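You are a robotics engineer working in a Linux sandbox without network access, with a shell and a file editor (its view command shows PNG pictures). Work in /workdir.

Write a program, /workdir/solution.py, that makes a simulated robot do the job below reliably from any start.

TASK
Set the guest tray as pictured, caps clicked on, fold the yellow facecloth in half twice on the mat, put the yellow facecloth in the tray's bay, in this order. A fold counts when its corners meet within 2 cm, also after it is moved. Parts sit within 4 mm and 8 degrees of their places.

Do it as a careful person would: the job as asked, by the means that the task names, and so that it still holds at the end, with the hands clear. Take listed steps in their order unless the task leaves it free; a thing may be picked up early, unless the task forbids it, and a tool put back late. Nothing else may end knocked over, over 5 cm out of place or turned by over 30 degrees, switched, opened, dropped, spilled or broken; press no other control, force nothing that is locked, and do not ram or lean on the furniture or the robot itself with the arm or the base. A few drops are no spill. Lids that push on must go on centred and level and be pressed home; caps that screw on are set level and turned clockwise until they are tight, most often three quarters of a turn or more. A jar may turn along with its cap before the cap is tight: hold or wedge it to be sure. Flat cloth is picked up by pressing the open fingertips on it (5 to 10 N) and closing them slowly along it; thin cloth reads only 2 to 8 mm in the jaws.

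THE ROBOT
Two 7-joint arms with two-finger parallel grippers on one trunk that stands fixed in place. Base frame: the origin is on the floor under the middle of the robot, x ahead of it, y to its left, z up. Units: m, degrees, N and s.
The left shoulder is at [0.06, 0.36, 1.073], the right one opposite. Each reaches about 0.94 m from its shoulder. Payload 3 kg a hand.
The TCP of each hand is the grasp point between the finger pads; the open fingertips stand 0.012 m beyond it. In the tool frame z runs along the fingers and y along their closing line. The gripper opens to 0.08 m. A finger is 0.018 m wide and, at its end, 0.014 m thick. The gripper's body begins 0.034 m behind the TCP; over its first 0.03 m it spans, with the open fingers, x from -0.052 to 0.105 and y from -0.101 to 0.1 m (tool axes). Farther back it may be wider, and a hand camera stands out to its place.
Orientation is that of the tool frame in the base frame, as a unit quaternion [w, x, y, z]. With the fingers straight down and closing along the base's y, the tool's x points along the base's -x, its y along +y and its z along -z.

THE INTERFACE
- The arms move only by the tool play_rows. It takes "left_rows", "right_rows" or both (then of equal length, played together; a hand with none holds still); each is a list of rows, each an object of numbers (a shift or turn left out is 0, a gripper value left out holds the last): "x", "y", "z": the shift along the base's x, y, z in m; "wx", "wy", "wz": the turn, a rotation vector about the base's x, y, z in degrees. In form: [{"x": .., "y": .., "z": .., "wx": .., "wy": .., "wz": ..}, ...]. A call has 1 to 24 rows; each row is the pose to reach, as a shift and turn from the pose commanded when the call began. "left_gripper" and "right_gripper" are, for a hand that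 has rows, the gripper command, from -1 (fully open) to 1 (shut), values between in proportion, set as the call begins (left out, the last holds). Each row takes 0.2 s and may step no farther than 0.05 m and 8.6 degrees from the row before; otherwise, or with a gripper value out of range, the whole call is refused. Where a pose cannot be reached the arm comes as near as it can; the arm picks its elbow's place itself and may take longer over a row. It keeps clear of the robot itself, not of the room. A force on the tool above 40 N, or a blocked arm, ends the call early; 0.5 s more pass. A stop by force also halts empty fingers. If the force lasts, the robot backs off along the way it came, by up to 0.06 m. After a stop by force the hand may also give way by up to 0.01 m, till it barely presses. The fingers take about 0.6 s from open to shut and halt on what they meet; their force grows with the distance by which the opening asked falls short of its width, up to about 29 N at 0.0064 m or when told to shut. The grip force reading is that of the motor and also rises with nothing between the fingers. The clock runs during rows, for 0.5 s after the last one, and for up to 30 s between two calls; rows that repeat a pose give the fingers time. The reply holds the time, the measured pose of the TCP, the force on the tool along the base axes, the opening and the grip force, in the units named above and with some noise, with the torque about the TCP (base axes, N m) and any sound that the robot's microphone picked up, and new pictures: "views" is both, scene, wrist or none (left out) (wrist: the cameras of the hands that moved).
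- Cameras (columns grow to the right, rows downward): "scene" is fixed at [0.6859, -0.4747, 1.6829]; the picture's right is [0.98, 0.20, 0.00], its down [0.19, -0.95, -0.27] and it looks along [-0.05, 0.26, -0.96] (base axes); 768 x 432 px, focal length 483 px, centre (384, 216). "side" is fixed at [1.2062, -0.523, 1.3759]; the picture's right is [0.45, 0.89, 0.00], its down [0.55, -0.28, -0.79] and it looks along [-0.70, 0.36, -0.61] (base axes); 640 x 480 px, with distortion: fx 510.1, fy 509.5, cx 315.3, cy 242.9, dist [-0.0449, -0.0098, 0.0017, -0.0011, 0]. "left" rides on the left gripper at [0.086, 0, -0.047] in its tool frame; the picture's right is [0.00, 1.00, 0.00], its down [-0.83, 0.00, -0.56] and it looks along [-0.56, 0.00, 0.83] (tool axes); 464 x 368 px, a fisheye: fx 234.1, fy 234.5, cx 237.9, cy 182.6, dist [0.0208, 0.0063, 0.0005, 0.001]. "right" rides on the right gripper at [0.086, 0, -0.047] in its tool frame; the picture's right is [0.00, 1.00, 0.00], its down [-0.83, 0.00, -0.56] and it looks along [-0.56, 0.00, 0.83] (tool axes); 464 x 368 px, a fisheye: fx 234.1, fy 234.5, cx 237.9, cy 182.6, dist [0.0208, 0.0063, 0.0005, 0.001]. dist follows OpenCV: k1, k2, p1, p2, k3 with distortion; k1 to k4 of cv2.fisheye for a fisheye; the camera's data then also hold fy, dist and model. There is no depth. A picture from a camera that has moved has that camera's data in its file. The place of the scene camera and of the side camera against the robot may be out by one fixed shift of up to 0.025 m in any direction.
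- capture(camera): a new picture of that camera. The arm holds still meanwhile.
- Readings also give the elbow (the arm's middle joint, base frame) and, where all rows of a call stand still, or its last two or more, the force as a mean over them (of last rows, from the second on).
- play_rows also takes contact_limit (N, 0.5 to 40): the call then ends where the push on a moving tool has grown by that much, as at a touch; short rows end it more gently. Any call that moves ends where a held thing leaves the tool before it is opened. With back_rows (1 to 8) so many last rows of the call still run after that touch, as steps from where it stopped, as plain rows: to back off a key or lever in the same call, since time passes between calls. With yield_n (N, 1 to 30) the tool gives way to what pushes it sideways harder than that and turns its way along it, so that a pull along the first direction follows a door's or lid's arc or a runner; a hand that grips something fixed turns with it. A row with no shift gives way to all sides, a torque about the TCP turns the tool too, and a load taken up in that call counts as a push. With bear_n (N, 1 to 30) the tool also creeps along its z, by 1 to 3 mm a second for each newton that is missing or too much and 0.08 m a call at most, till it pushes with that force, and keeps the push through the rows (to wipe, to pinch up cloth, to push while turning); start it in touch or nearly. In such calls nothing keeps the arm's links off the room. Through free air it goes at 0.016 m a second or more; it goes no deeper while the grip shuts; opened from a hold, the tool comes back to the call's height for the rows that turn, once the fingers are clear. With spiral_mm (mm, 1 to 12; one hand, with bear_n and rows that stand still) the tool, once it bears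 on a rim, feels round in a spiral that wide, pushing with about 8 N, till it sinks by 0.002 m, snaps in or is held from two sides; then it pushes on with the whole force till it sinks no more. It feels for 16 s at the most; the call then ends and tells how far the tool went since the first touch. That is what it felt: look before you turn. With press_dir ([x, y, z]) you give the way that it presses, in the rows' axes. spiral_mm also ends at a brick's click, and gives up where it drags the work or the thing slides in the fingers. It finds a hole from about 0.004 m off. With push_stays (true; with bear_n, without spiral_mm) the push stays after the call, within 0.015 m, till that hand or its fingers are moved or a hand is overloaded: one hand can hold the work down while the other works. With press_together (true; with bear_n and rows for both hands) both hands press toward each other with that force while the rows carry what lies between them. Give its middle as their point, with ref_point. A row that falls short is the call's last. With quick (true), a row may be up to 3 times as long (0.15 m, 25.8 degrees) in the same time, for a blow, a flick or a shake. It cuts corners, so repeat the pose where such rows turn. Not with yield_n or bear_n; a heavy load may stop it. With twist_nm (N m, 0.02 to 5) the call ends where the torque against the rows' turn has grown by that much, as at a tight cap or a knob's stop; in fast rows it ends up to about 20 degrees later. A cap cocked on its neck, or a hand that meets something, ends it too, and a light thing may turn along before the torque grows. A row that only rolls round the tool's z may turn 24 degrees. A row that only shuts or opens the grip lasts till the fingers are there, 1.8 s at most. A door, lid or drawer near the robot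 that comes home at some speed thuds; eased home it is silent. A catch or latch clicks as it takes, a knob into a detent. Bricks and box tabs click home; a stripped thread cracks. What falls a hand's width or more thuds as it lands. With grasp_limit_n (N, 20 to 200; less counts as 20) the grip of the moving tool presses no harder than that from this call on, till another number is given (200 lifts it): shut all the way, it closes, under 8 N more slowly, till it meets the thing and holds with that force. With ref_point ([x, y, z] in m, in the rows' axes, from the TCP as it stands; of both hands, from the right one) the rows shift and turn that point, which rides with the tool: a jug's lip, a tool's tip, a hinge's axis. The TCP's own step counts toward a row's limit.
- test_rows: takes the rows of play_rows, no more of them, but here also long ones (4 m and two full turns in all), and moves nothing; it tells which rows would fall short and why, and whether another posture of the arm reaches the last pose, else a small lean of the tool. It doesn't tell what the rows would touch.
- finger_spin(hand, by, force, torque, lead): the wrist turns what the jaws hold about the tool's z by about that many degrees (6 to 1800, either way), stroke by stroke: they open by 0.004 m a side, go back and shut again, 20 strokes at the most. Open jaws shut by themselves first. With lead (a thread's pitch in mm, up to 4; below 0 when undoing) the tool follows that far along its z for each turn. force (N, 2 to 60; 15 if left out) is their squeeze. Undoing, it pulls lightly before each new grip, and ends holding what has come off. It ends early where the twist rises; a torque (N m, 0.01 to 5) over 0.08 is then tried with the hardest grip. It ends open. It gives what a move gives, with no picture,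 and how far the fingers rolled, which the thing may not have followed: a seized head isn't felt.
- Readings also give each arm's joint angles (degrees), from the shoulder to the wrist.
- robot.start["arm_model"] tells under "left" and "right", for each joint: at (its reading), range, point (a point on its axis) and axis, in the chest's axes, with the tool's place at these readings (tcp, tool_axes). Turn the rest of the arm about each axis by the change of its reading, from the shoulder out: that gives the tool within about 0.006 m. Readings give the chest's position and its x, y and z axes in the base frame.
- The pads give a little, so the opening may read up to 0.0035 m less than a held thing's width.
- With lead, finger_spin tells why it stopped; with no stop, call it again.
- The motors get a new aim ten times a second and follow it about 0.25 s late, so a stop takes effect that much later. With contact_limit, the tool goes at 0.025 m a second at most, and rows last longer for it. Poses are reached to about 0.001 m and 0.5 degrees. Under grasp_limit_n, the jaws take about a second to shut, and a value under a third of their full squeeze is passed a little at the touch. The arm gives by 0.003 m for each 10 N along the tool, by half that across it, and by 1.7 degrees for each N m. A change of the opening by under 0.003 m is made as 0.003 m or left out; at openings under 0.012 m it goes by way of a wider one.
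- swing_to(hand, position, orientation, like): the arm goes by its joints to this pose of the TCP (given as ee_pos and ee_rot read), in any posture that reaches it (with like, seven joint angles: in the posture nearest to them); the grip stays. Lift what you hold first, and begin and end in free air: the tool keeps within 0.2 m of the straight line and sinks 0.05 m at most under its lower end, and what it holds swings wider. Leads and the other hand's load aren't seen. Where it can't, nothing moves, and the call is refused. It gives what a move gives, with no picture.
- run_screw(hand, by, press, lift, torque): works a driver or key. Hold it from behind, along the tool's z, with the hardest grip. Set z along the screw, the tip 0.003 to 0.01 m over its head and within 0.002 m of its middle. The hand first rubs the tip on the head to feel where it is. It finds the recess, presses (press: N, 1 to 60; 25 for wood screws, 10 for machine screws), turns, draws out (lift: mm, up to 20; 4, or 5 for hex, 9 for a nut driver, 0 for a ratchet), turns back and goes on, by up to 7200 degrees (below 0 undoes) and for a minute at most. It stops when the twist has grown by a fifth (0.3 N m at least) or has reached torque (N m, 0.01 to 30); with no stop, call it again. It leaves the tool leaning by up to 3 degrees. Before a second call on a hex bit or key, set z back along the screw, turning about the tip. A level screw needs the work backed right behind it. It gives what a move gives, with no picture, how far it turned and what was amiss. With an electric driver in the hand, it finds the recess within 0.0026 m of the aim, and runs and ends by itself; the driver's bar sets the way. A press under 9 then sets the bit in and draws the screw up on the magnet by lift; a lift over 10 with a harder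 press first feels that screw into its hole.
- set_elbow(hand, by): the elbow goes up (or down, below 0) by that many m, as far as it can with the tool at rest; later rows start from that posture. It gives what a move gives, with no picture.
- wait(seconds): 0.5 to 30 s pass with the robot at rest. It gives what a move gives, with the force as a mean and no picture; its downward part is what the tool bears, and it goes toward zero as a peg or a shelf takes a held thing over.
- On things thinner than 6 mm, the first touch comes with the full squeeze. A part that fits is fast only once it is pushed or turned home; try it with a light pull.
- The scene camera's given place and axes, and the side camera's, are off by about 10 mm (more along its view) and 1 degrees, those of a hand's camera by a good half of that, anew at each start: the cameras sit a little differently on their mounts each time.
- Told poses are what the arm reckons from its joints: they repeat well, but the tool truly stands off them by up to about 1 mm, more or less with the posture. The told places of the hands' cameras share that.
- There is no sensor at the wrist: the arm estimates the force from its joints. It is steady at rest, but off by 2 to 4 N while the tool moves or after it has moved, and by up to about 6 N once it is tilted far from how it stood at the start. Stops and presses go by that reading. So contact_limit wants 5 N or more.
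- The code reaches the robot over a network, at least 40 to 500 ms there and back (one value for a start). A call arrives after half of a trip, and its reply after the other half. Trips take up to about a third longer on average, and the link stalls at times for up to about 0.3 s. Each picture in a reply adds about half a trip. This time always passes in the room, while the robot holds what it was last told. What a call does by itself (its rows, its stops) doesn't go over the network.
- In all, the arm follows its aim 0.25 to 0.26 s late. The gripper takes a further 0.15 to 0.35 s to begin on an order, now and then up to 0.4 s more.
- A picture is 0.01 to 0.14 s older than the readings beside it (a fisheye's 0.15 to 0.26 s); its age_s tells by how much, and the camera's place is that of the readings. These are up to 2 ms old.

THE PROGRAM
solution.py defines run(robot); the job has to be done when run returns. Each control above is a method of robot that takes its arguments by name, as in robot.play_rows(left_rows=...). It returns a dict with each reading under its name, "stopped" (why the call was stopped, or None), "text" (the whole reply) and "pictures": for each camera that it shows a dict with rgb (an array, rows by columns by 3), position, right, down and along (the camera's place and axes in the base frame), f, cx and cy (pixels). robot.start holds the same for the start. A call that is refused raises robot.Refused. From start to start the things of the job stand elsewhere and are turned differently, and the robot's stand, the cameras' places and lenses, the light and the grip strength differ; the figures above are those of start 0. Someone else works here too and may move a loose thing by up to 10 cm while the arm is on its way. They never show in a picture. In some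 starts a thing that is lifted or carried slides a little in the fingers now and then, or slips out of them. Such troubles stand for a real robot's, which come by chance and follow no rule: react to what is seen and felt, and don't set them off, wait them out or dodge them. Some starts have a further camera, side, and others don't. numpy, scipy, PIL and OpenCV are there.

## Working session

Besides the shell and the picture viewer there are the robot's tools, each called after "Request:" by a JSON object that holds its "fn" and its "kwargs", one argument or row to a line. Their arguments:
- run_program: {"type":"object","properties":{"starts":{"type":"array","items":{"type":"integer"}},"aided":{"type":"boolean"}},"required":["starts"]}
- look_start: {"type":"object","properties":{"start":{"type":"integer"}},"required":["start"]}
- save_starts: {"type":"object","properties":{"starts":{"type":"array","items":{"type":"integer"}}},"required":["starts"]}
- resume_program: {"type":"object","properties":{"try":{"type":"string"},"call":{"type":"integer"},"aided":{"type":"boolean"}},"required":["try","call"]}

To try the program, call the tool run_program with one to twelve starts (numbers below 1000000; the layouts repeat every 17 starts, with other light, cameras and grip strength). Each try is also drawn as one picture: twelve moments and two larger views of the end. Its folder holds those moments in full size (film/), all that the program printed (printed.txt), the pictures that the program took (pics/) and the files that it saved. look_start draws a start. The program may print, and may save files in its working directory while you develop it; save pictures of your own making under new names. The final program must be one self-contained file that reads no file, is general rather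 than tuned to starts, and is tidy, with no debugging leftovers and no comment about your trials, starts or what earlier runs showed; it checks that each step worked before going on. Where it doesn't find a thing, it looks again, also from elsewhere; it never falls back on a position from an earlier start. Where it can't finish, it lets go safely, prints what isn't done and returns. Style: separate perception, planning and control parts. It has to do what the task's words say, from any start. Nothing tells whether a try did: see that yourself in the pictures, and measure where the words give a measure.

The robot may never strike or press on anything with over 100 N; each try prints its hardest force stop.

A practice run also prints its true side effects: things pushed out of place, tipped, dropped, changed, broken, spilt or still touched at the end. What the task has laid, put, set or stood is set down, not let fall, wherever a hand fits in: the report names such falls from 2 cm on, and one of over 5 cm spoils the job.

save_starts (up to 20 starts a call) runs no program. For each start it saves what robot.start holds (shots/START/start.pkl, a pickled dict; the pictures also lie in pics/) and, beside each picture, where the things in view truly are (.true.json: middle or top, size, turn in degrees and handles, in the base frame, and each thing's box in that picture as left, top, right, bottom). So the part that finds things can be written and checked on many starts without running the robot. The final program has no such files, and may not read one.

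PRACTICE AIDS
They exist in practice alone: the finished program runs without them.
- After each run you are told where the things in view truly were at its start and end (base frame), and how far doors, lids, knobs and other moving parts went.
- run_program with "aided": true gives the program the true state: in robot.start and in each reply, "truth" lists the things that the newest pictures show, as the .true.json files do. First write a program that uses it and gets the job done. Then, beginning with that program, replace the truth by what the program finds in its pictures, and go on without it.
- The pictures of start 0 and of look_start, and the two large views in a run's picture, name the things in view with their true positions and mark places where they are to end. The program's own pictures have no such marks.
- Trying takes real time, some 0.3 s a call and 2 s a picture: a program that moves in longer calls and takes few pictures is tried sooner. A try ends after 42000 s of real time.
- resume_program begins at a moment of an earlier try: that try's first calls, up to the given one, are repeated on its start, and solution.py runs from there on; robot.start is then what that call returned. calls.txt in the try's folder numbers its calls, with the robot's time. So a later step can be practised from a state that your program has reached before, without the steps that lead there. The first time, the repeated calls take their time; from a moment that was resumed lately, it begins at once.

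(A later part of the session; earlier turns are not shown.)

```bash
cd /workdir && cat src/g_worker.py
```

```text
# ======================================================================================
# Control: getting about the bench
# ======================================================================================

HAND = "right"
LEFT_REST = np.array([0.32, 0.4, 1.13])
SURVEYS = ((170, -0.1), (10, -0.06), (110, 0.02))


def find_mat(rig):
    """Set the rig's bench frame roughly, from the cameras that overlook the table."""
    cameras = ["scene"]
    for retreat in (0.0, 0.1, 0.1):
        if retreat:
            rig.move_both({side: [rig.pose(side) + [-retreat / 2, outward * retreat, retreat, 0, 0, 0]]
                           for side, outward in (("left", 1), ("right", -1))})
            cameras = list(rig.robot.start["pictures"])
        if bench := find_bench([rig.look(camera) for camera in cameras]):
            rig.bench = bench
            return
    raise Trouble("the mat and the tray were not found")


def left_rest(rig):
    rest = rig.bench.local(LEFT_REST)
    return pose(rest, rest[2], heading(rest - rig.shoulder("left")))


def rest_left_arm(rig):
    now = rig.pose("left")
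    rig.move("left", at_height(now, max(now[2], OVER_BOARD)), left_rest(rig))
    if rig.is_twisted("left"):
        rig.untwist("left")
        rig.move("left", left_rest(rig))
    rig.straighten("left")


def calibrate_hand_camera(rig):
    """Look at the mat from all sides, to learn its exact place and how the camera sits on the hand."""
    rig.move(HAND, at_height(rig.pose(HAND), max(rig.pose(HAND)[2], 0.24)))
    views = []
    for _ in range(3):
        arm, corner = Arm(rig.shoulder(HAND)), MAT_HALF * [1, -1]
        for hand_pose in [arm.looking_at((0, 0), 0.27, -60, -30),
                          *(pose(corner, 0.125, arm.outward(corner) + turn) for turn in (-40, 50, 140)),
                          arm.looking_at((0.06, 0), 0.25, 170, -25), arm.looking_at((0, 0), 0.28, 50, -25)]:
            height = max(hand_pose[2], rig.pose(HAND)[2])
            rig.move(HAND, at_height(rig.pose(HAND), height), at_height(hand_pose, height), hand_pose, opening=FULL_OPENING, hold=1)
            views.append(rig.look(HAND))
        rig.greys[HAND] = np.median([view.grey for view in views], axis=0)
        for view in views:
            view.grey = rig.greys[HAND]
        rig.bench, rig.mounts[HAND], share = calibrate(views, rig.bench, (45, 30, 20, 12, 6, 3, 2, 2), rig.mounts.get(HAND))
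        NOTE("calibrated", share)
        if share > 0.45:
            return
    raise Trouble("the mat's edge was not seen clearly enough to measure by")


class Worker:
    """The right arm at the bench: it travels over what stands there, and looks.

    Its load is the part that it holds, with that part's frame in the tool.
    """

    def __init__(self, rig):
        self.rig, self.scene = rig, Scene()
        self.arm = Arm(rig.shoulder(HAND))
        self.planner = Planner(self.scene, self.arm)
        self.load = None

    @property
    def pose(self):
        return self.rig.pose(HAND)

    def go(self, goal, opening=None):
        """Travel to a pose in free air, by way of a higher one if the way is blocked. Returns why it stopped, or None."""
        wound = self.arm.wound(goal)
        goal = goal if wound is None else wound
        stopped = None
        for _ in range(2):
            if self.load is None and (stopped or self.rig.is_twisted(HAND)):
                self.rig.untwist(HAND)
            elif stopped:
                self.rise(0.05)
            route = self.planner.route(self.pose, goal, max(opening or 0, self.rig.width(HAND)), self.load)
            stopped = self.rig.move(HAND, *route, opening=None if self.load else opening, step=0.028 if self.load else 0.04, hold=1)
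            if not stopped or "left the tool" in stopped:
                break
        return stopped

    def rise(self, by):
        return self.rig.move(HAND, self.arm.within_reach(raised(self.pose, by)), step=0.025, hold=1)

    def lower(self, target, limit=8):
        """Go straight down to a pose, or until something is touched. Returns the height left."""
        target = np.array([*target[:3], wrap(target[3], self.pose[3]), *target[4:]])
        if length((target - self.pose)[:2]) > 0.002 or np.abs(target - self.pose)[3:].max() > 1.5:
            self.rig.move(HAND, at_height(target, self.pose[2]), step=0.02)
        self.rig.move(HAND, target, step=0.02, contact_limit=limit)
        return self.pose[2] - target[2]

    def look(self):
        return self.rig.look(HAND)

    def look_down(self, xy, height, turn=170, pitch=-34):
        """A picture of a spot, with the hand turned by that much from the way the arm reaches."""
        hand_pose = self.arm.looking_at(xy, height, turn, pitch)
        if self.scene.tray is None:
            self.rig.move(HAND, hand_pose, hold=1)
        else:
            self.go(hand_pose, FULL_OPENING)
        return self.look()

    def look_overhead(self, xy, height, yaw):
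        self.go(self.arm.within_reach(overhead(xy, height, yaw)), FULL_OPENING)
        return self.look()

    def survey(self, turn, y):
        """Look over the whole bench for the tray and the upright parts. Returns the pictures."""
        views = [self.look_down((x, y), 0.27, turn, -34 if turn > 90 else -15) for x in (0.08, 0.2, 0.33, 0.46)]
        expected = self.scene.tray.xy if self.scene.tray else TRAY_BESIDE_MAT
        if any(self.scene.see_tray(view) for view in sorted(views, key=lambda view: abs(view.frame.xy[0] - expected[0] - 0.085))):
            self.scene.survey(views)
            views.append(self.find_tray())
        return views

    def find_all(self):
        """Survey the bench until the tray and all the parts are seen, from other sides if need be."""
        for turn, y in SURVEYS:
            self.survey(turn, y)
            if len(self.scene.loose) == len(KIT):
                break
        if self.scene.tray is None:
            raise Trouble("the tray was not found")

    def find(self, part, near=None):
        """Look for a part that may lie anyhow: first round a spot, then all over the bench. Tells whether it was found."""
        self.scene.forget(part)
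        if near is not None:
            self.scene.see_changes(view := self.look_down(near, 0.3))
            if self.pick_out(part, [view]):
                return True
        return any(self.pick_out(part, self.survey(turn, y)) for turn, y in SURVEYS)

    def pick_out(self, part, views):
        """Look from three sides at the spots where these pictures hint at a part. Tells whether it was found."""
        NOTE("seek", part.name)
        for xy in self.scene.suspects(views, part)[:2]:
            close = [self.look_down(xy, 0.2, turn, pitch) for turn, pitch in ((175, -8), (55, -4), (-65, -4))]
            if self.scene.see_tumbled(close, part, xy):
                CHECK("tumbled", part, self.scene.loose[part])
                return True
        return False

    def look_at_tray(self, turn, height=0.24):
        """A picture from straight above the tray's holders if the tray is found in it, else None."""
        spot = self.scene.tray(TRAY_HOLDERS)[:2]
        view = self.look_overhead(spot, height, self.arm.outward(spot) + turn)
        return view if self.scene.see_tray(view) else None

    def find_tray(self):
        """Locate the tray from straight above, following it if it has been moved. Returns the picture."""
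        for height in (0.24, 0.24, 0.36, 0.24):
            spot = self.scene.tray(TRAY_HOLDERS)[:2]
            is_far = self.arm.stretch(overhead(spot, height, self.arm.outward(spot) + WORKING_TURN)) > FULL_STRETCH
            view = self.look_at_tray(170 if is_far else WORKING_TURN, height)
            CHECK("tray", None, self.scene.tray)
            if view and length(self.scene.tray(TRAY_HOLDERS)[:2] - spot) < 0.03:
                return view
        raise Trouble("the tray was not found")

    def true_up_camera(self):
        """Look at a cap and at the tray from three sides each, to take the last error out of the camera's mount."""
        caps = [part for part in self.scene.loose if part.shape is CAP]
        on_cap, on_tray = [], []
        for cap in sorted(caps, key=lambda part: (part.colour == "cream", self.scene.loose[part].xy[0]))[:1]:
            for turn in (WORKING_TURN - 110, WORKING_TURN, WORKING_TURN + 110):
                xy = self.scene.loose[cap].xy
                self.go(pose(xy, HOVER + 0.025, self.arm.outward(xy) + turn), FULL_OPENING)
                if self.scene.see_part(view := self.look(), cap):
                    on_cap.append((view.frame, self.scene.loose[cap]([0, 0, CAP.height / 2])))
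        for turn in (WORKING_TURN + 110, WORKING_TURN - 90, WORKING_TURN):
            if view := self.look_at_tray(turn):
                on_tray.append((view.frame, self.scene.tray(TRAY_HOLDERS)))
        NOTE("sightings", *[1000 * (np.array([p for _, p in s]) - s[0][1])[1:, :2].ravel().round(4) for s in (on_cap, on_tray) if s])
        self.rig.mounts[HAND] = true_up(self.rig.mounts[HAND], [on_cap, on_tray])
        self.find_tray()

    def find_cloth(self):
        for xy, height, turn in (((0, -0.03), 0.34, 60), ((0.08, -0.03), 0.4, 0), ((0.25, -0.05), 0.36, 150)):
            if self.scene.see_cloth(self.look_down(xy, height, turn, -28)):
                return
        raise Trouble("the cloth was not found")
```

```bash
cd /workdir && python ts.py 44_87 | cut -c1-200 | head -70
```

```text
start87  tB:1{tray 53%} pB:1{tray 54%} cB:1{tray 49%} oB:1{tray 49%} tC:12s2 pC<tumbled pink cap 0.9000 [ 0.225 -0.166  0.016] 176> pC~<tumbled pink cap 0.9400 [ 0.317 -0.054  0.011] 88> pC~<tumbled p
```

```bash
cd /workdir && python ts.py 44_87; python ts.py 44_88;  python ts.py 44_101 | cut -c1-2500
```

```text
start87  tB:1{tray 53%} pB:1{tray 54%} cB:1{tray 49%} oB:1{tray 49%} tC:12s2 pC<tumbled pink cap 0.9000 [ 0.225 -0.166  0.016] 176> pC~<tumbled pink cap 0.9400 [ 0.317 -0.054  0.011] 88> pC~<tumbled pink cap 0.8800 [ 0.316 -0.051  0.017] 170> pC~<tumbled pink cap 0.8900 [ 0.33  -0.078  0.017] 164> pC~ pC~ pC~<tumbled pink cap 0.8600 [ 0.326 -0.075  0.016] 164> pC~ pC~ pC~<tumbled pink cap 0.8900 [ 0.329 -0.076  0.016] 168> pC~ pC~ pC~<tumbled pink cap 0.8800 [ 0.329 -0.076  0.016] 166> pC~<no move pink cap><tumbled pink cap 0.8800 [ 0.33  -0.075  0.016] 165> cC:3 oC:3{tray 51%} pot~ dish~ dish:2{tray 51%} rest~ rest:8{tray 46%} soap:1{tray 46%}(95%,2.7) soap:0{tray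 45%}(95%,2.7) soap:0{tray 47%}(91%,2.6) soap:0{tray 50%}(93%,2.7) soap:0{tray 46%}(93%,1.6) pot{stay 33%,2.7}:1{tray 46%} lid:1{tray 51%}(36%,0.7) pC~<tumbled pink cap 0.8900 [ 0.327 -0.096  0.016] 166> pC~<tumbled pink cap 0.8900 [ 0.326 -0.117  0.016] 169> pC~<tumbled pink cap 0.8900 [ 0.325 -0.139  0.016] 166> pC~<tumbled pink cap 0.8700 [ 0.323 -0.155  0.017] 166> pC~<tumbled pink cap 0.9000 [ 0.326 -0.158  0.016] 165> pC~<tumbled pink cap 0.8800 [ 0.328 -0.159  0.017] 170> pC~<tumbled pink cap 0.8900 [ 0.323 -0.153  0.017] 166> pC~<tumbled pink cap 0.8800 [ 0.326 -0.155  0.016] 161>{tray 43%}{tray 33%}{tray 40%}{tray 22%}<tumbled pink cap 0.8400 [ 0.326 -0.157  0.017] 169> pC~<tumbled pink cap 0.8700 [ 0.326 -0.159  0.017] 165> pC~<tumbled pink cap 0.8800 [ 0.321 -0.161  0.017] 165> pC~<tumbled pink cap 0.8700 [ 0.317 -0.159  0.016] 163> pC~<tumbled pink cap 0.8200 [ 0.326 -0.155  0.016] 163> pC~<tumbled pink cap 0.8800 [ 0.327 -0.159  0.016] 164> pC~<no move pink cap>{tray 45%}{tray 52%}<tumbled pink cap 0.9100 [ 0.328 -0.158  0.017] 166><no move pink cap>{tray 46%}{tray 50%}<tumbled pink cap 0.9000 [ 0.328 -0.159  0.017] 167>
start88  tB[lost#73][DROP#73]<tumbled teal bottle 0.9000 [ 0.214 -0.054  0.015] 90> tB~<tumbled teal bottle 0.8800 [ 0.262  0.04  -0.002] 0> tB:17s1 pB[lost#120][DROP#120][moved lid#124]<tumbled pink bottle 0.0200 [ 0.588 -0.014  0.007] 80><tumbled pink bottle 0.1500 [ 0.602 -0.1    0.017] 124><no move pink bottle><tumbled pink bottle 0.0100 [ 0.6   -0.015  0.011] 47><tumbled pink bottle 0.0000 [ 0.528 -0.012  0.   ] 0> cB:1 oB:1 tC:2 cC:2 oC:3 dish:5s2 rest~ rest:10 soap[lost#321][DROP#321]<tumbled soap 0.9800 [ 0.43  -0.135  0.   ] 1> soap:1(100%,1.2) pot:0 lid:1(32%,2.1)<no move pink bottle><tumbled pink bottle 0.0800 [ 0.605 -0.024 -0.005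] 81><tumbled pink bottle 0.0900 [ 0.554 -0.088 -0.038] 76><no move pink bottle><tumbled pink bottle 0.0000 [ 0.586 -0.021 -0.002] 61><tumbled pink bottle 0.0300 [ 0.593 -0.025 -0.006] 84>
start101  tB:17s1 pB:0 cB:1 oB:1 tC:12s12:2 pC:2 cC:2 oC:4p-4{tray 52%}<no move orange cap>{tray 42%}{tray 35%}{tray 33%}{tray 32%}<tumbled orange cap 0.1700 [-0.036  0.022  0.025] 32><tumbled orange cap 0.1600 [0.168 0.147 0.021] 93>{tray 48%}{tray 43%}{tray 51%}<tumbled orange cap 0.7700 [-0.008  0.187  0.013] 94> dish<tumbled soap dish 1.0000 [ 0.529 -0.008 -0.002] 1> dish~ dish{stay 31%,0.5}:17s12{tray 45%}:14s12{tray 43%}{tray 48%}:14s12 dish{stay 31%,0.3}:17s14{tray 48%}:16s15{tray 48%}:16s14 dish{stay 28%,0.5}:17s14{tray 48%}:16s15{tray 52%}:16s14 dish{stay 29%,0.6}:16s15{tray 46%}:16s15{tray 52%}:16s15 dish{stay 26%,0.4}:16s14{tray 53%}:16s14{tray 49%}:16s14 dish{stay 30%,2.1}:16s14:16s14:16s15 dish{stay 34%,0.4}:16s14{tray 50%}:16s14{tray 46%}:16s14 dish[lost#420][DROP#420]<tumbled soap dish 1.0000 [0.217 0.016 0.01 ] 20> dish:14s12{tray 48%}:14s12{tray 54%}:14s12 dish{stay 31%,0.2}:19s16:16s15{tray 47%}:16s15 dish{stay 31%,1.3}:16s11{tray 54%}:12s10{tray 51%}:12s10 dish[lost#507][DROP#507]<tumbled soap dish 0.9900 [0.199 0.022 0.014] 28><no move soap dish>{tray 41%}{tray 36%}{tray 40%}{tray 27%}<tumbled soap dish 0.9900 [0.199 0.022 0.014] 27> pot~ pot~ pot~ pot~ pot~ pot~ pot~ pot~ pot~ pot~ pot~ pot~ pot~ pot~<no move cotton pot>{tray 42%}{tray 39%}{tray 45%}{tray 54%}<tumbled cotton pot 0.7500 [ 0.38  -0.018 -0.001] 1><no move orange cap>{tray 42%}{tray 34%}{tray 41%}{tray 29%}<tumbled orange cap 0.2000 [-0.017  0.047  0.059] 45><tumbled orange cap 0.3800 [0.179 0.061 0.031] 121>{tray 51%}{tray 50%}<tumbled orange cap 0.8400 [-0.008  0.188  0.013] 95><no move orange cap>{tray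 42%}{tray 37%}{tray 41%}{tray 31%}<tumbled orange cap 0.1900 [-0.023  0.042  0.054] 47><tumbled orange cap 0.3200 [0.166 0.052 0.028] 134>{tray 49%}{tray 47%}<tumbled orange cap 0.7700 [-0.008  0.188  0.013] 98><no move soap dish>{tray 43%}{tray 36%}{tray 43%}{tray 28%}<tumbled soap dish 1.0000 [0.199 0.023 0.014] 27> dish~ dish:19s18{tray 52%}:19s18{tray 49%}:19s17 dish{stay 30%,0.4}:19s15[lost#815]{tray 45%}[DROP#817]<tumbled soap dish 1.0000 [0.064 0.056 0.026] 8> dish{stay 32%,0.4}:15s14{tray 51%}:15s13{tray 54%}:14s13 dish{stay 32%,0.4}:20s16{tray 54%}:17s15{tray 53%}:16s15 dish[lost#881][DROP#881]<tumbled soap dish 0.9900 [ 0.183 -0.126  0.   ] 2> dish{stay 33%,0.7}:18s15:14s13{tray 52%}:21s19 dish:23s21{tray 50%}:22s21{tray 50%}:23s20 dish{stay 33%,0.4}:16s14{tray 52%}:16s15{tray 46%}:16s14 dish{stay 34%,0.4}:20s16{tray 51%}:20s18{tray 50%}:19s18 dish{stay 29%,0.4}
```

```bash
cd /workdir && cat src/e_plan.py
```

```text
# ======================================================================================
# Planning: reach, clearance and grasps
# ======================================================================================

FULL_OPENING, FINGERTIP, HOVER = 0.08, 0.012, 0.08
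CAMERA_IN_HAND, CAMERA_ALONG = np.array([0.086, 0.0, -0.047]), np.array([-0.563, 0.0, 0.826])
WRIST_BEHIND, WRIST_ASIDE, WRIST_RADIUS = 0.207, 0.088, 0.07
CRAMPED_STRETCH, LEAST_STRETCH, EASY_STRETCH, FULL_STRETCH = 0.25, 0.38, 0.71, 0.7185
WRIST_TURN, WORKING_TURN = (-100.0, 198.0), 45.0
HANDED = {"left": -1, "right": 1}
LANE_EDGE = -0.018
BOARD = np.array([[x, BOARD_FOOT + s * np.sin(np.radians(BOARD_LEAN)), s * np.cos(np.radians(BOARD_LEAN))]
                  for x in np.linspace(*BOARD_SPAN, 24) for s in np.linspace(0, BOARD_LENGTH, 33)])


def viewpoint(xy, height, yaw, pitch):
    """The hand pose whose camera looks at a spot on the table from that height."""
    axes = Frame.of_hand(pose((0, 0), 0, yaw, pitch)).axes
    along = axes @ CAMERA_ALONG
    position = np.array([*xy, 0]) + along * height / along[2] - axes @ CAMERA_IN_HAND
    return pose(position, position[2], yaw, pitch)


def overhead(xy, height, yaw):
    """A hand pose whose camera is straight above a spot."""
    return viewpoint(xy + height / 4 * direction(yaw), height, yaw, -20)


@dataclass
class Arm:
    """Where an arm can take its hand."""
    shoulder: np.ndarray
    side: str = "right"

    def outward(self, point):
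        return heading(point[:2] - self.shoulder[:2])

    def wrist(self, hand_pose):
        hand = Frame.of_hand(hand_pose)
        toward = hand.local(self.shoulder)[:2]
        return hand([*toward * WRIST_ASIDE / length(toward), -WRIST_BEHIND])

    def bulk(self, hand_pose):
        """Points round the hand's body and its wrist."""
        body = [resample(rectangle(0.08, 0.101, z, (0.028, 0)), 0.03) for z in (-0.034, -0.07, -0.11)]
        return np.vstack([Frame.of_hand(hand_pose)(np.vstack(body)), self.wrist(hand_pose) + circle(WRIST_RADIUS, 0, count=12)])

    def stretch(self, hand_pose):
        return length(self.wrist(hand_pose) - self.shoulder)

    def wound(self, hand_pose):
        """The same pose with its yaw in the wrist's range, or None if the wrist cannot turn there."""
        low, high = sorted(HANDED[self.side] * np.array(WRIST_TURN))
        turn = wrap(hand_pose[3] - self.outward(hand_pose), (low + high) / 2)
        if not low <= turn <= high:
            return None
        return np.array([*hand_pose[:3], self.outward(hand_pose) + turn, *hand_pose[4:]])

    def looking_at(self, xy, height, turn, pitch):
        """A viewpoint with the hand turned by that much from outward, or less if that would cramp the arm."""
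        for turn in np.linspace(turn, 0, 10):
            hand_pose = viewpoint(xy, height, self.outward(np.array(xy)) + turn, pitch)
            if self.stretch(hand_pose) > LEAST_STRETCH:
                break
        return self.within_reach(hand_pose)

    def eased(self, hand_pose):
        """The pose, leaning toward the shoulder or away from it if the arm would be cramped or stretched."""
        way = direction(self.outward(hand_pose) - hand_pose[3])
        lean = np.array([0, 0, 0, 0, *way]) * (-1 if self.stretch(hand_pose) < LEAST_STRETCH else 1)
        for degrees in range(0, 40, 2):
            if CRAMPED_STRETCH < self.stretch(hand_pose + degrees * lean) < EASY_STRETCH - 0.02:
                break
        return hand_pose + degrees * lean

    def within_reach(self, hand_pose):
        """The pose, drawn in toward the shoulder if the arm is too short for it, or eased if the arm would be cramped."""
        if self.stretch(hand_pose) < CRAMPED_STRETCH:
            return self.eased(hand_pose)
        inward = pose(-0.005 * direction(self.outward(hand_pose)), 0, 0)
        while self.stretch(hand_pose) > FULL_STRETCH:
            hand_pose = hand_pose + inward
        return hand_pose


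def hand_boxes(opening):
    """The hand as boxes (low corner, high corner) in the tool frame, with y folded over."""
    gap = opening / 2
    return np.array([[[-0.009, gap, -0.004], [0.009, gap + 0.014, FINGERTIP]],
                     [[-0.01, gap, -0.012], [0.01, gap + 0.02, -0.004]],
                     [[-0.01, gap, -0.034], [0.01, gap + 0.027, -0.012]],
                     [[-0.052, 0.0, -0.11], [0.105, 0.101, -0.034]],
                     [[-0.06, 0.0, -0.26], [0.06, 0.06, -0.11]]])


def clearance(arm, hand_pose, opening, points):
    """The gap between the hand or wrist and the nearest of the points; negative where they overlap."""
    if not len(points):
        return np.inf
    local = Frame.of_hand(hand_pose).local(points)
    local[:, 1] = np.abs(local[:, 1])
    boxes = hand_boxes(opening)[:, :, None]
    hand = np.maximum(boxes[:, 0] - local, local - boxes[:, 1]).max(axis=2).min()
    return min(hand, np.linalg.norm(points - arm.wrist(hand_pose), axis=1).min() - WRIST_RADIUS)


def hand_corners(hand_pose, opening):
    """The corners of the hand's boxes, a row of them for each box."""
    corners = [list(product(box[:, 0], [*box[:, 1], *-box[:, 1]], box[:, 2])) for box in hand_boxes(opening)]
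    return Frame.of_hand(hand_pose)(corners)


def fixtures(scene):
    return np.vstack([BOARD, scene.tray(np.vstack(TRAY_RIMS)), scene.clutter])


def obstacles(scene, without=()):
    parts = [frame(part.shape.skin) for part, frame in scene.frames().items() if part not in without]
    return np.vstack([fixtures(scene), *parts])


@dataclass(frozen=True, eq=False)
class Grasp:
    """A way to hold a part: the hand's pose in the part's frame, and the jaws' opening and final width.

    A fitting grasp leaves the part free to go into its place in the tray. A grasp for a part that
    has fallen over names the pitch of the hand at which to put it down again.
    """
    pose: np.ndarray
    opening: float
    width: float
    fitting: bool
    cost: float = 0.0
    skew: float = 0.0
    end_pitch: float = None

    def on(self, frame, shut=False):
        return (frame @ Frame.of_hand(self.pose + [0, 0, 0, 0 if shut else self.skew, 0, 0])).hand_pose(0)

    def held(self):
        """The part's frame in the tool frame."""
        return Frame.of_hand(self.pose).inverse()


GRIP_HEIGHT = {BOTTLE: 0.055, CAP: 0.0165, POT: 0.036, LID: 0.017, DISH: 0.0245, REST: 0.0185, SOAP: 0.0185}

# For a fallen part: where on its axis to hold it (to stand it up, not below the first spot), how far the hand
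# may lean as it puts it down, and from what tilt the part comes to stand by itself.
RIGHTING = {BOTTLE: ((0.055, 0.078, 0.035, 0.018), -80, 10), POT: ((0.036, 0.016), -62, 28),
            CAP: ((0.0085,), -52, 38), LID: ((0.011,), -75, 45)}


def upright_grasps(shape):
    """Grasps from straight above, as (spot, height, yaw, width, margins of the opening, fitting)."""
    height = GRIP_HEIGHT[shape]
    if shape.is_round:
        return [((0, 0), height, yaw, 2 * shape.radius, (0.022, 0.012), True) for yaw in range(0, 360, 15)]
    long, short = shape.half
    grasps = []
    for turn in (0, 180):
        grasps.append(((0, 0), height, 90 + turn, 2 * long, (0.016, 0.009), True))
        grasps.append(((0, 0), height, turn, 2 * short, (0.022, 0.009), True))
        grasps.append(((0, 0), 0.0155, 90 + turn, 2 * long, (0.016, 0.009), False))
        for x in (0.0, 0.012 - long, long - 0.012):
            grasps.append(((x, 0), 0.0155, turn, 2 * short, (0.022, 0.009), False))
            if shape.hollow:
                grasps += [((0.75 * x, side * (short - 0.0015)), 0.0215, turn, 0.003, (0.014, 0.009), False) for side in (-1, 1)]
    return grasps


def righting_grasps(shape):
    """Grasps of a round part that lies on its side or its head: to stand it up, or else to lay it down in a handier way."""
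    heights, steepest, settles = RIGHTING[shape]
    pitches, grasps = (-165, -150, -130, -105, -90, -80, -70, -57, 70, 90), []
    for height, pitch, yaw, short, margin in product(heights, pitches, range(0, 360, 20), (0.004, 0.008, 0.014), (0.026, 0.012)):
        stands = -pitch <= settles - steepest and pitch < 0 and height >= heights[0]
        end_pitch = max(pitch if stands else pitch - 90 * np.sign(pitch), steepest)
        level = shape.height - min(height, heights[0]) if pitch < -120 else height
        spot, width = Frame.of_hand(pose((0, 0), level, yaw, pitch))([0, 0, -short]), shape.width_at(level)
        cost = (3 + abs(pitch + 65) / 10 if stands else 11) + 200 * short - 40 * margin + 4 * (height > heights[0])
        grasps.append(Grasp(pose(spot, spot[2], yaw, pitch), width + margin, width, False, cost, 0.0, end_pitch))
    return grasps


def grasps_of(shape):
    """All grasps of a shape: also leaning ones, which reach farther, and skewed ones, which turn it as they shut."""
    grasps = righting_grasps(shape) if shape.is_round else []
    for spot, height, yaw, width, margins, fitting in upright_grasps(shape):
        for pitch in (0, -15, -25, -35, -45, 15):
            leaning = pose(spot, height, yaw, pitch)
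            leaning = raised(leaning, max(0.0015 - hand_corners(leaning, 0)[0, :, 2].min(), 0))
            if hand_corners(leaning, 0)[3, :, 2].min() < 0.004:
                continue
            cost = abs(pitch) / 15 + 40 * length(spot) + 0.3 * (fitting and not shape.is_round)
            grasps += [Grasp(leaning, min(width + margin, 0.08), width, fitting and not pitch, cost + 0.7 * k)
                       for k, margin in enumerate(margins)]
            if shape is REST and pitch < 0:
                grasps += [Grasp(leaning, min(width + 0.03, 0.08), width, False, cost + 3, skew) for skew in (-18, 18)]
    return grasps


GRASPS = {shape: grasps_of(shape) for shape in GRIP_HEIGHT}


@dataclass
class Move:
    """Take a part with a grasp and put it at a frame: into its place, or aside."""
    part: Part
    grasp: Grasp
    goal: Frame
    final: bool


class Planner:
    """Chooses grasps, places to put things and routes for one arm."""

    def __init__(self, scene, arm):
        self.scene, self.arm = scene, arm
        self.misses = defaultdict(list)

    def strain(self, hand_pose, opening, points, least=0.0015):
        """The cost of a hand pose: higher when it is tight or stretched, infinite when it will not do."""
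        hand_pose = self.arm.wound(hand_pose)
        if hand_pose is None or not CRAMPED_STRETCH - 0.02 < (stretch := self.arm.stretch(hand_pose)) < FULL_STRETCH:
            return np.inf
        gap = clearance(self.arm, hand_pose, opening, points)
        if gap < least:
            return np.inf
        turn = abs(hand_pose[3] - self.arm.outward(hand_pose) - WORKING_TURN)
        return 200 * max(0.009 - gap, 0) + 400 * max(stretch - EASY_STRETCH, 0) + turn / 150

    def _over_ground(self, hand_pose, opening):
        corners = hand_corners(hand_pose, opening).reshape(-1, 3)
        return (corners[:, 2] - self.scene.support(corners[:, :2])).min()

    def _best_goal(self, grasp, goals, points, least):
        costs = [self.strain(grasp.on(goal, shut=True), grasp.width + 0.007, points, least) for goal in goals]
        return min(costs), goals[int(np.argmin(costs))]

    def _picks(self, part, grasps, points):
        """The grasps that can be made where the part stands, the easiest first: with a free view of it, and not missed there before."""
        frame, picks = self.scene.frames()[part], []
        for grasp in grasps:
            lean = 180 - (frame @ Frame.of_hand(grasp.pose)).tilt
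            misses = sum(length(xy - frame.xy) < 0.01 for xy in self.misses.get(grasp, ()))
            if misses > grasp.fitting or lean > 48 or self._over_ground(hand_pose := grasp.on(frame), grasp.opening) < 0.0003:
                continue
            if np.isfinite(cost := grasp.cost + self.strain(hand_pose, grasp.opening, points)):
                camera = Frame.of_hand(raised(hand_pose, HOVER))(CAMERA_IN_HAND)
                hidden = distance_to_segment(points, frame([0, 0, part.shape.height]), camera).min() < 0.012
                picks.append((cost + 2 * hidden + abs(hand_pose[5]) / 12 + 3 * misses, grasp))
        return sorted(picks, key=lambda pick: pick[0])

    def _placing(self, part, grasp):
        """The cost of putting a part into its place with a grasp, and the easiest frame for that."""
        place = self.scene.place_of(part)
        goals = [place @ Frame.level(0, 0, 0, yaw) for yaw in (range(0, 360, 15) if part.shape.is_round else (0, 180))]
        return self._best_goal(grasp, goals, obstacles(self.scene, [part, part.base]), -0.001)

    def into_place(self, part):
        """Moves that take the part straight to its place, the easiest first."""
        moves = []
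        for cost, grasp in self._picks(part, [grasp for grasp in GRASPS[part.shape] if grasp.fitting], obstacles(self.scene, [part]))[:6]:
            extra, goal = self._placing(part, grasp)
            if np.isfinite(extra):
                moves.append((cost + extra, Move(part, grasp, goal, True)))
        return [move for _, move in sorted(moves, key=lambda entry: entry[0])]

    def toward_place(self, part):
        """Moves that take the part to its place, or else to a spot where it can be held fit for that, or else make room for it."""
        return self.into_place(part) or self.aside(part) or self.unblock(part)

    def free_spots(self, part, near, keep_out):
        """Spots on the table or in the tray's bay with room all round, the nearest first."""
        points = np.vstack([obstacles(self.scene, [part])[len(BOARD):], self.scene.cloth])[::3, :2]
        on_table = Chart((0.2, TABLE_FRONT + 0.07), (0.5, 0.1), 0.02).xy.reshape(-1, 2)
        in_bay = self.scene.tray(with_height(Chart((-0.04, -0.04), (0.05, 0.05), 0.04).xy.reshape(-1, 2), 0))[:, :2]
        spots = [xy for xy in [*on_table[~self.scene.over_tray(on_table, 0.03)], *in_bay]
                 if not keep_out(xy) and self.arm.stretch(pose(xy, 0.02, 0)) < EASY_STRETCH - 0.04]
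        room = [np.linalg.norm(points - xy, axis=1).min() - part.shape.radius for xy in spots]
        costs = [length(xy - near) + 6 * max(0.055 - gap, 0) + 0.2 * self.scene.over_tray(xy) for xy, gap in zip(spots, room)]
        return [spots[k] for k in np.argsort(costs) if room[k] > 0.012]

    def _rests(self, part, grasp, frame, xy):
        """Frames in which a part that is taken from that frame may be put down on a spot."""
        ground = self.scene.support(xy)
        if grasp.end_pitch is None:
            yaws = frame.yaw + np.array([0, -30, 30, -90, 90]) if part.shape.is_round else wrap(np.array([0, 90]), frame.yaw, 180)
            return [Frame.level(*xy, ground, yaw) for yaw in yaws]
        rests = []
        for turn in (175, 195, 150, 125, 100):
            hand_pose = pose(xy, 0, self.arm.outward(xy) + turn, grasp.end_pitch)
            lowest = min((Frame.of_hand(hand_pose) @ grasp.held())(part.shape.skin)[:, 2].min(),
                         hand_corners(hand_pose, grasp.opening)[..., 2].min() - 0.005)
            rests.append(Frame.of_hand(raised(hand_pose, ground - lowest)) @ grasp.held())
        return rests

    def resting(self, part, grasp, frame, keep_out=lambda xy: False):
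        """The move that puts a held part from that frame on a free spot where it can be gripped fit for its place, or None."""
        points = obstacles(self.scene, [part])
        fitting = [other for other in GRASPS[part.shape] if other.fitting and (part.shape.is_round or np.isfinite(self._placing(part, other)[0]))]
        for xy in self.free_spots(part, frame.xy, keep_out)[::2]:
            cost, goal = self._best_goal(grasp, self._rests(part, grasp, frame, xy), points, 0.004)
            upright = Frame.level(*xy, self.scene.support(xy), goal.yaw)
            if np.isfinite(cost) and any(self.strain(other.on(upright), other.opening, points, 0.006) < 2 for other in fitting):
                return Move(part, grasp, goal, False)
        return None

    def aside(self, part, keep_out=lambda xy: False):
        """Moves that put the part on a free spot in easy reach."""
        picks = self._picks(part, GRASPS[part.shape], obstacles(self.scene, [part]))[:4]
        return [move for _, grasp in picks if (move := self.resting(part, grasp, self.scene.frames()[part], keep_out))]

    def unblock(self, part):
        """Moves that put aside another part which is in the way of taking this one."""
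        laden = [other.base for other in self.scene.placed]
        others = {other: frame(other.shape.skin) for other, frame in self.scene.frames().items()
                  if other is not part and (other in self.scene.loose or (other.shape is BOTTLE and other not in laden))}
        choices = []
        for cost, grasp in self._picks(part, GRASPS[part.shape], obstacles(self.scene, [part, *others]))[:40]:
            hand_pose = grasp.on(self.scene.loose[part])
            blockers = [other for other, skin in others.items() if clearance(self.arm, hand_pose, grasp.opening, skin) < 0.002]
            choices.append((cost + 4 * len(blockers), blockers))
        near = self.scene.loose[part].xy
        for _, blockers in sorted(choices, key=lambda choice: choice[0]):
            for other in blockers:
                if moves := self.aside(other, lambda xy: length(xy - near) < 0.16 or (abs(xy[1] - near[1]) < 0.09 and near[0] > 0.3)):
                    return moves
        return []

    def route(self, start, goal, opening, load=None):
        """A way up, across and down. With a load (part, frame in the tool) it goes round things and stays as low as it can."""
        points = np.vstack([obstacles(self.scene), self.scene.cloth])
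        corners = [start, self._detour(start, goal, points, load[0].shape.radius), goal] if load else [start, goal]
        way = [start] + [step for a, b in zip(corners, corners[1:]) for step in line(a, b, 2 * steps_between(a, b, 0.024 if load else 0.036))]
        lowest = min(start[2], goal[2], 0.02) if load else max(start[2], goal[2])
        heights = [next((z for z in np.arange(lowest, 0.5, 0.006) if self._passes(at_height(step, z), opening, points, load)), 0.5)
                   for step in way]
        heights[0], heights[-1] = max(heights[0], min(start[2], goal[2])), max(heights[-1], goal[2])
        heights = ndimage.maximum_filter1d(heights, 5 if load else 2 * len(way))
        route = [at_height(step, z) for step, z in zip(way[::2], heights[::2])]
        route[:1] = line(start, route[0], steps_between(start, route[0], 0.024)) * bool(abs(heights[0] - start[2]) > 0.001)
        return [self.arm.within_reach(step) for step in route] + [goal] * bool(heights[-1] > goal[2])

    def _detour(self, start, goal, points, radius):
        """The pose by which a load of that radius passes over the least."""
        chart = Chart((-0.2, -0.25), (0.7, 0.25), 0.005)
        cells = np.round((points[:, :2] - chart.low) / chart.cell).astype(int).clip(0, np.array(chart.xy.shape[1::-1]) - 1)
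        heights = np.zeros(chart.xy.shape[:2], np.float32)
        np.maximum.at(heights, (cells[:, 1], cells[:, 0]), points[:, 2])
        heights = cv2.dilate(heights, disc(round((radius + 0.01) / chart.cell)))
        spots = np.vstack([(start + goal)[:2] / 2, Chart((0.0, -0.12), (0.5, 0.13), 0.02).xy.reshape(-1, 2)])
        reach = max(length((end - [*self.arm.shoulder, 0, 0, 0])[:2]) for end in (start, goal))
        spots = spots[np.linalg.norm(spots - self.arm.shoulder[:2], axis=1) <= max(reach, 0.72)]
        costs, legs = 0, []
        for end in (start[:2], goal[:2]):
            legs.append(np.linalg.norm(spots - end, axis=1) + 1e-6)
            cells = (np.linspace(end, spots, 40) - chart.low) / chart.cell
            costs += legs[-1] * (0.02 + ndimage.map_coordinates(heights, cells.T[::-1], order=0).mean(axis=1))
        best = np.argmin(costs)
        between = start + (goal - start) * legs[0][best] / (legs[0][best] + legs[1][best])
        return np.array([*spots[best], *between[2:]])

    def _passes(self, hand_pose, opening, points, load):
        hand_pose = self.arm.within_reach(hand_pose)
        if load:
            skin = (Frame.of_hand(hand_pose) @ load[1])(load[0].shape.skin)
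            middle = skin[:, :2].mean(0)
            near = np.linalg.norm(points[:, :2] - middle, axis=1) < np.linalg.norm(skin[:, :2] - middle, axis=1).max() + 0.008
            below = points[near, 2].max(initial=float(self.scene.support(middle)))
            if skin[:, 2].min() < below + 0.014 or self._over_ground(hand_pose, opening) < 0.01:
                return False
        return clearance(self.arm, hand_pose, opening, points) > 0.004

    def parking(self, cloth):
        """Where to take a heap with that footprint, and where to leave it clear of the tray's lane."""
        middle = cloth.mean(0)
        yaw = wrap(heading(np.linalg.svd(cloth - middle, full_matrices=False)[2][0]), 0, 180)
        local = Frame.level(*middle, 0, yaw).local(np.column_stack([cloth, 0 * cloth[:, 0]]))
        waist = np.array([0, np.median(local[np.abs(local[:, 0]) < 0.02, 1]), 0])
        parts = np.array([frame.xy for frame in self.scene.loose.values()] + [[1.0, 0.0]])

        def cost(goal):
            xy = goal(local - waist)[:, :2]
            crowding = max(0.05 - np.linalg.norm(xy[:, None] - parts, axis=2).min(), 0)
            return (3 * max(xy[:, 1].max() - LANE_EDGE + 0.02, 0) + 3 * crowding + max(TABLE_FRONT - xy[:, 1].min(), 0)
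                    + max(TABLE_END - xy[:, 0].min(), 0) + 0.1 * length(goal.xy - [-0.02, -0.1]))

        goals = [Frame.level(x, y, 0, turn) for x in np.arange(-0.08, 0.01, 0.01) for y in np.arange(-0.14, -0.07, 0.01)
                 for turn in range(-20, 21, 5)]
        return Frame.level(*middle, 0, yaw) @ Frame.level(*waist, 0), min(goals, key=cost)
```

```bash
cd /workdir && cat src/a_kit.py; grep -n "pink cap\|teal cap" runs/044_start87/log.txt | head -40 | cut -c1-200; ls runs/044_start87 | head
```

```text
# ======================================================================================
# The things of the job: their sizes, colours and places in the picture
# ======================================================================================

TABLE_HEIGHT = 0.74
TABLE_END, TABLE_FRONT = -0.182, -0.208
MAT_HALF, MAT_TOP = np.array([0.148, 0.158]), 0.003

# The instruction board leans back behind the tray.
BOARD_SPAN, BOARD_FOOT, BOARD_LEAN, BOARD_LENGTH = (-0.005, 0.45), 0.184, 29.0, 0.32

# Colours are (ln R/G, ln G/B), taken against the grey of the table.
COLOURS = {"mat": (-0.19, 0.11), "wood": (0.155, 0.32), "yellow": (0.27, 0.95), "teal": (-0.85, -0.01),
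           "pink": (0.46, -0.17), "cream": (0.04, 0.135), "orange": (0.55, 0.7), "blue": (-0.27, -0.38),
           "green": (-0.2, 0.27), "brown": (0.22, 0.17)}

# The tray's frame lies under the middle of its bay.
TRAY_BESIDE_MAT = np.array([0.27, 0.08])
TRAY_ENDS, TRAY_HALF_WIDTH, TRAY_FLOOR, TRAY_WALL = (-0.085, 0.255), 0.084, 0.008, 0.021
TRAY_FEET, TRAY_HOLDERS = (-0.06, 0.235), (0.16, 0.0, TRAY_WALL)
SOCKETS = [(0.1093 + 0.04065 * k, 0.05) for k in range(4)]
DISH_FRAME, POT_RING = (0.1338, -0.0396), (0.2163, -0.0396)
TRAY_RIMS = ([resample(rectangle(0.085, TRAY_HALF_WIDTH, TRAY_WALL, (x, 0)), 0.005) for x in (0.0, 0.17)]
             + [resample(rectangle(0.0375, 0.0275, 0.0135, DISH_FRAME), 0.004), circle(0.025, 0.0185, POT_RING)]
             + [circle(0.018, 0.026, centre) for centre in SOCKETS])


@dataclass(frozen=True, eq=False)
class Shape:
    """A kind of part. Its frame lies under its middle, with x along its longer side.

    A label hides the colour between two heights; sure is the share of outline that identifies it.
    """
    half: tuple
    height: float
    solids: tuple
    is_round: bool = False
    hollow: bool = False
    label: tuple = None
    sure: float = 0.7

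    @property
    def radius(self):
        return self.half[0] if self.is_round else float(np.hypot(*self.half))

    def width_at(self, height):
        """The width of the round solid that begins nearest below that height."""
        return 2 * max(ring[:, 0].max() for ring in [rings for rings in self.solids if rings[0][0, 2] <= height][-1])

    @cached_property
    def skin(self):
        """Points all over its outside."""
        points = []
        for rings in self.solids:
            for low, high in zip(rings, rings[1:]):
                for share in np.linspace(0, 1, 2 + int((high[0, 2] - low[0, 2]) / 0.006)):
                    points.append(resample(low + share * (high - low), 0.004))
        return np.vstack(points + [resample(self.solids[-1][-1] * [0.5, 0.5, 1], 0.006)])


def turned_shape(*solids, **traits):
    rings = tuple(tuple(circle(radius, z) for radius, z in profile) for profile in solids)
    radius = max(radius for profile in solids for radius, _ in profile)
    return Shape((radius, radius), solids[-1][-1][1], rings, is_round=True, **traits)


def block_shape(half, height, corner, bevel=0.0, **traits):
    levels = ((bevel, 0.0), (0.0, bevel), (0.0, height - bevel), (bevel, height))
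    rings = tuple(rounded(half[0] - inset, half[1] - inset, corner - inset, z) for inset, z in levels)
    return Shape(half, height, (rings,), **traits)


BOTTLE = turned_shape([(0.013, 0.0), (0.015, 0.004), (0.015, 0.061), (0.009, 0.068)],
                      [(0.0075, 0.068), (0.0075, 0.08)], label=(0.02, 0.054), sure=0.45)
CAP = turned_shape([(0.012, 0.0), (0.012, 0.017)])
POT = turned_shape([(0.022, 0.0), (0.022, 0.046)], hollow=True, sure=0.45)
LID = turned_shape([(0.018, 0.0), (0.018, 0.008)], [(0.023, 0.008), (0.023, 0.018)])
DISH = block_shape((0.035, 0.025), 0.019, 0.004, hollow=True, sure=0.85)
REST = block_shape((0.031, 0.021), 0.012, 0.001)
SOAP = block_shape((0.025, 0.016), 0.018, 0.005, bevel=0.003)
DISH_RIM = resample(rounded(0.0335, 0.0235, 0.003, DISH.height), 0.003)


@dataclass(frozen=True, eq=False)
class Part:
    """A part, and its place in the tray's frame: where it stands and on which other part."""
    name: str
    shape: Shape
    colour: str
    place: tuple
    base: "Part" = None


def kit():
    """The parts in the order of the instruction sheet."""
    colours = ("teal", "pink", "cream", "orange")
    bottles = [Part(f"{c} bottle", BOTTLE, c, (*xy, TRAY_FLOOR)) for c, xy in zip(colours, SOCKETS)]
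    caps = [Part(f"{b.colour} cap", CAP, b.colour, (*b.place[:2], TRAY_FLOOR + 0.068), b) for b in bottles]
    dish = Part("soap dish", DISH, None, (*DISH_FRAME, TRAY_FLOOR))
    rest = Part("soap rest", REST, "brown", (*DISH_FRAME, TRAY_FLOOR + 0.004), dish)
    soap = Part("soap", SOAP, "green", (*DISH_FRAME, TRAY_FLOOR + 0.016), dish)
    pot = Part("cotton pot", POT, "blue", (*POT_RING, TRAY_FLOOR))
    lid = Part("pot lid", LID, "wood", (*POT_RING, TRAY_FLOOR + 0.039), pot)
    return [*bottles, *caps, dish, rest, soap, pot, lid]


KIT = kit()
260:> move teal cap True [ 0.      0.      0.0165 45.      0.      0.    ] 0.0460 [0.0401 0.1277]
263: #121 capture right move teal cap
264:> CHECK seen teal cap err mm [-0.6 -0.1  0.5] yaw -25.9 tilt est 0.0 true 0
273:> CHECK held teal cap err mm [-0.2 -0.2  0.2] yaw -26.2 tilt est 0.6 true 1
274: #126 capture right move teal cap
294:> move pink cap True [ 0.      0.      0.0165 45.      0.      0.    ] 0.0460 [0.0822 0.127 ]
297: #135 capture right move pink cap
298:> CHECK seen pink cap err mm [-0.9  0.1  0.5] yaw 13.1 tilt est 0.0 true 0
313: #143 capture right move pink cap
314:> seek pink cap
317: #145 capture right seek pink cap
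320: #147 capture right seek pink cap
323: #149 capture right seek pink cap
324:> mouth pink cap 0.4000 0.5626
325:> M tumbled pink cap 0.9000 [ 0.225 -0.166  0.016] 176
326:> CHECK tumbled pink cap err mm [-0.4  0.1 -0.1] yaw -45.0 tilt est 176.1 true 0
327:> move pink cap False [  -0.0016   -0.0013    0.0008  220.     -165.        0.    ] 0.0500 [ 0.3194 -0.0566]
332: #152 capture right move pink cap
333:> CHECK seen pink cap err mm [-0.6  0.5 -0.1] yaw -47.9 tilt est 176.1 true 0
352: #162 capture right move pink cap
353:> seek pink cap
356: #164 capture right seek pink cap
359: #166 capture right seek pink cap
362: #168 capture right seek pink cap
363:> mouth pink cap 0.4379 0.5549
364:> M tumbled pink cap 0.9400 [ 0.317 -0.054  0.011] 88
365:> CHECK tumbled pink cap err mm [-1.2  0.2 -0.4] yaw 89.2 tilt est 88.0 true 90
366:> move pink cap False [ -0.008    0.       0.0085 180.     -90.       0.    ] 0.0500 [ 0.3204 -0.059 ]
371: #171 capture right move pink cap
372:> CHECK seen pink cap err mm [-1.   0.6 -0.4] yaw 88.6 tilt est 88.0 true 90
389: #180 capture right move pink cap
390:> seek pink cap
393: #182 capture right seek pink cap
396: #184 capture right seek pink cap
399: #186 capture right seek pink cap
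400:> mouth pink cap 0.4000 1.2315
401:> M tumbled pink cap 0.8800 [ 0.316 -0.051  0.017] 170
402:> CHECK tumbled pink cap err mm [-0.9  0.5  0.3] yaw 54.0 tilt est 170.4 true 180
403:> move pink cap False [  -0.0019   -0.0007    0.0008  200.     -165.        0.    ] 0.0500 [ 0.3194 -0.0566]
408: #189 capture right move pink cap
calls.txt
d
film
film.png
log.txt
pics
printed.txt
solution.py
```

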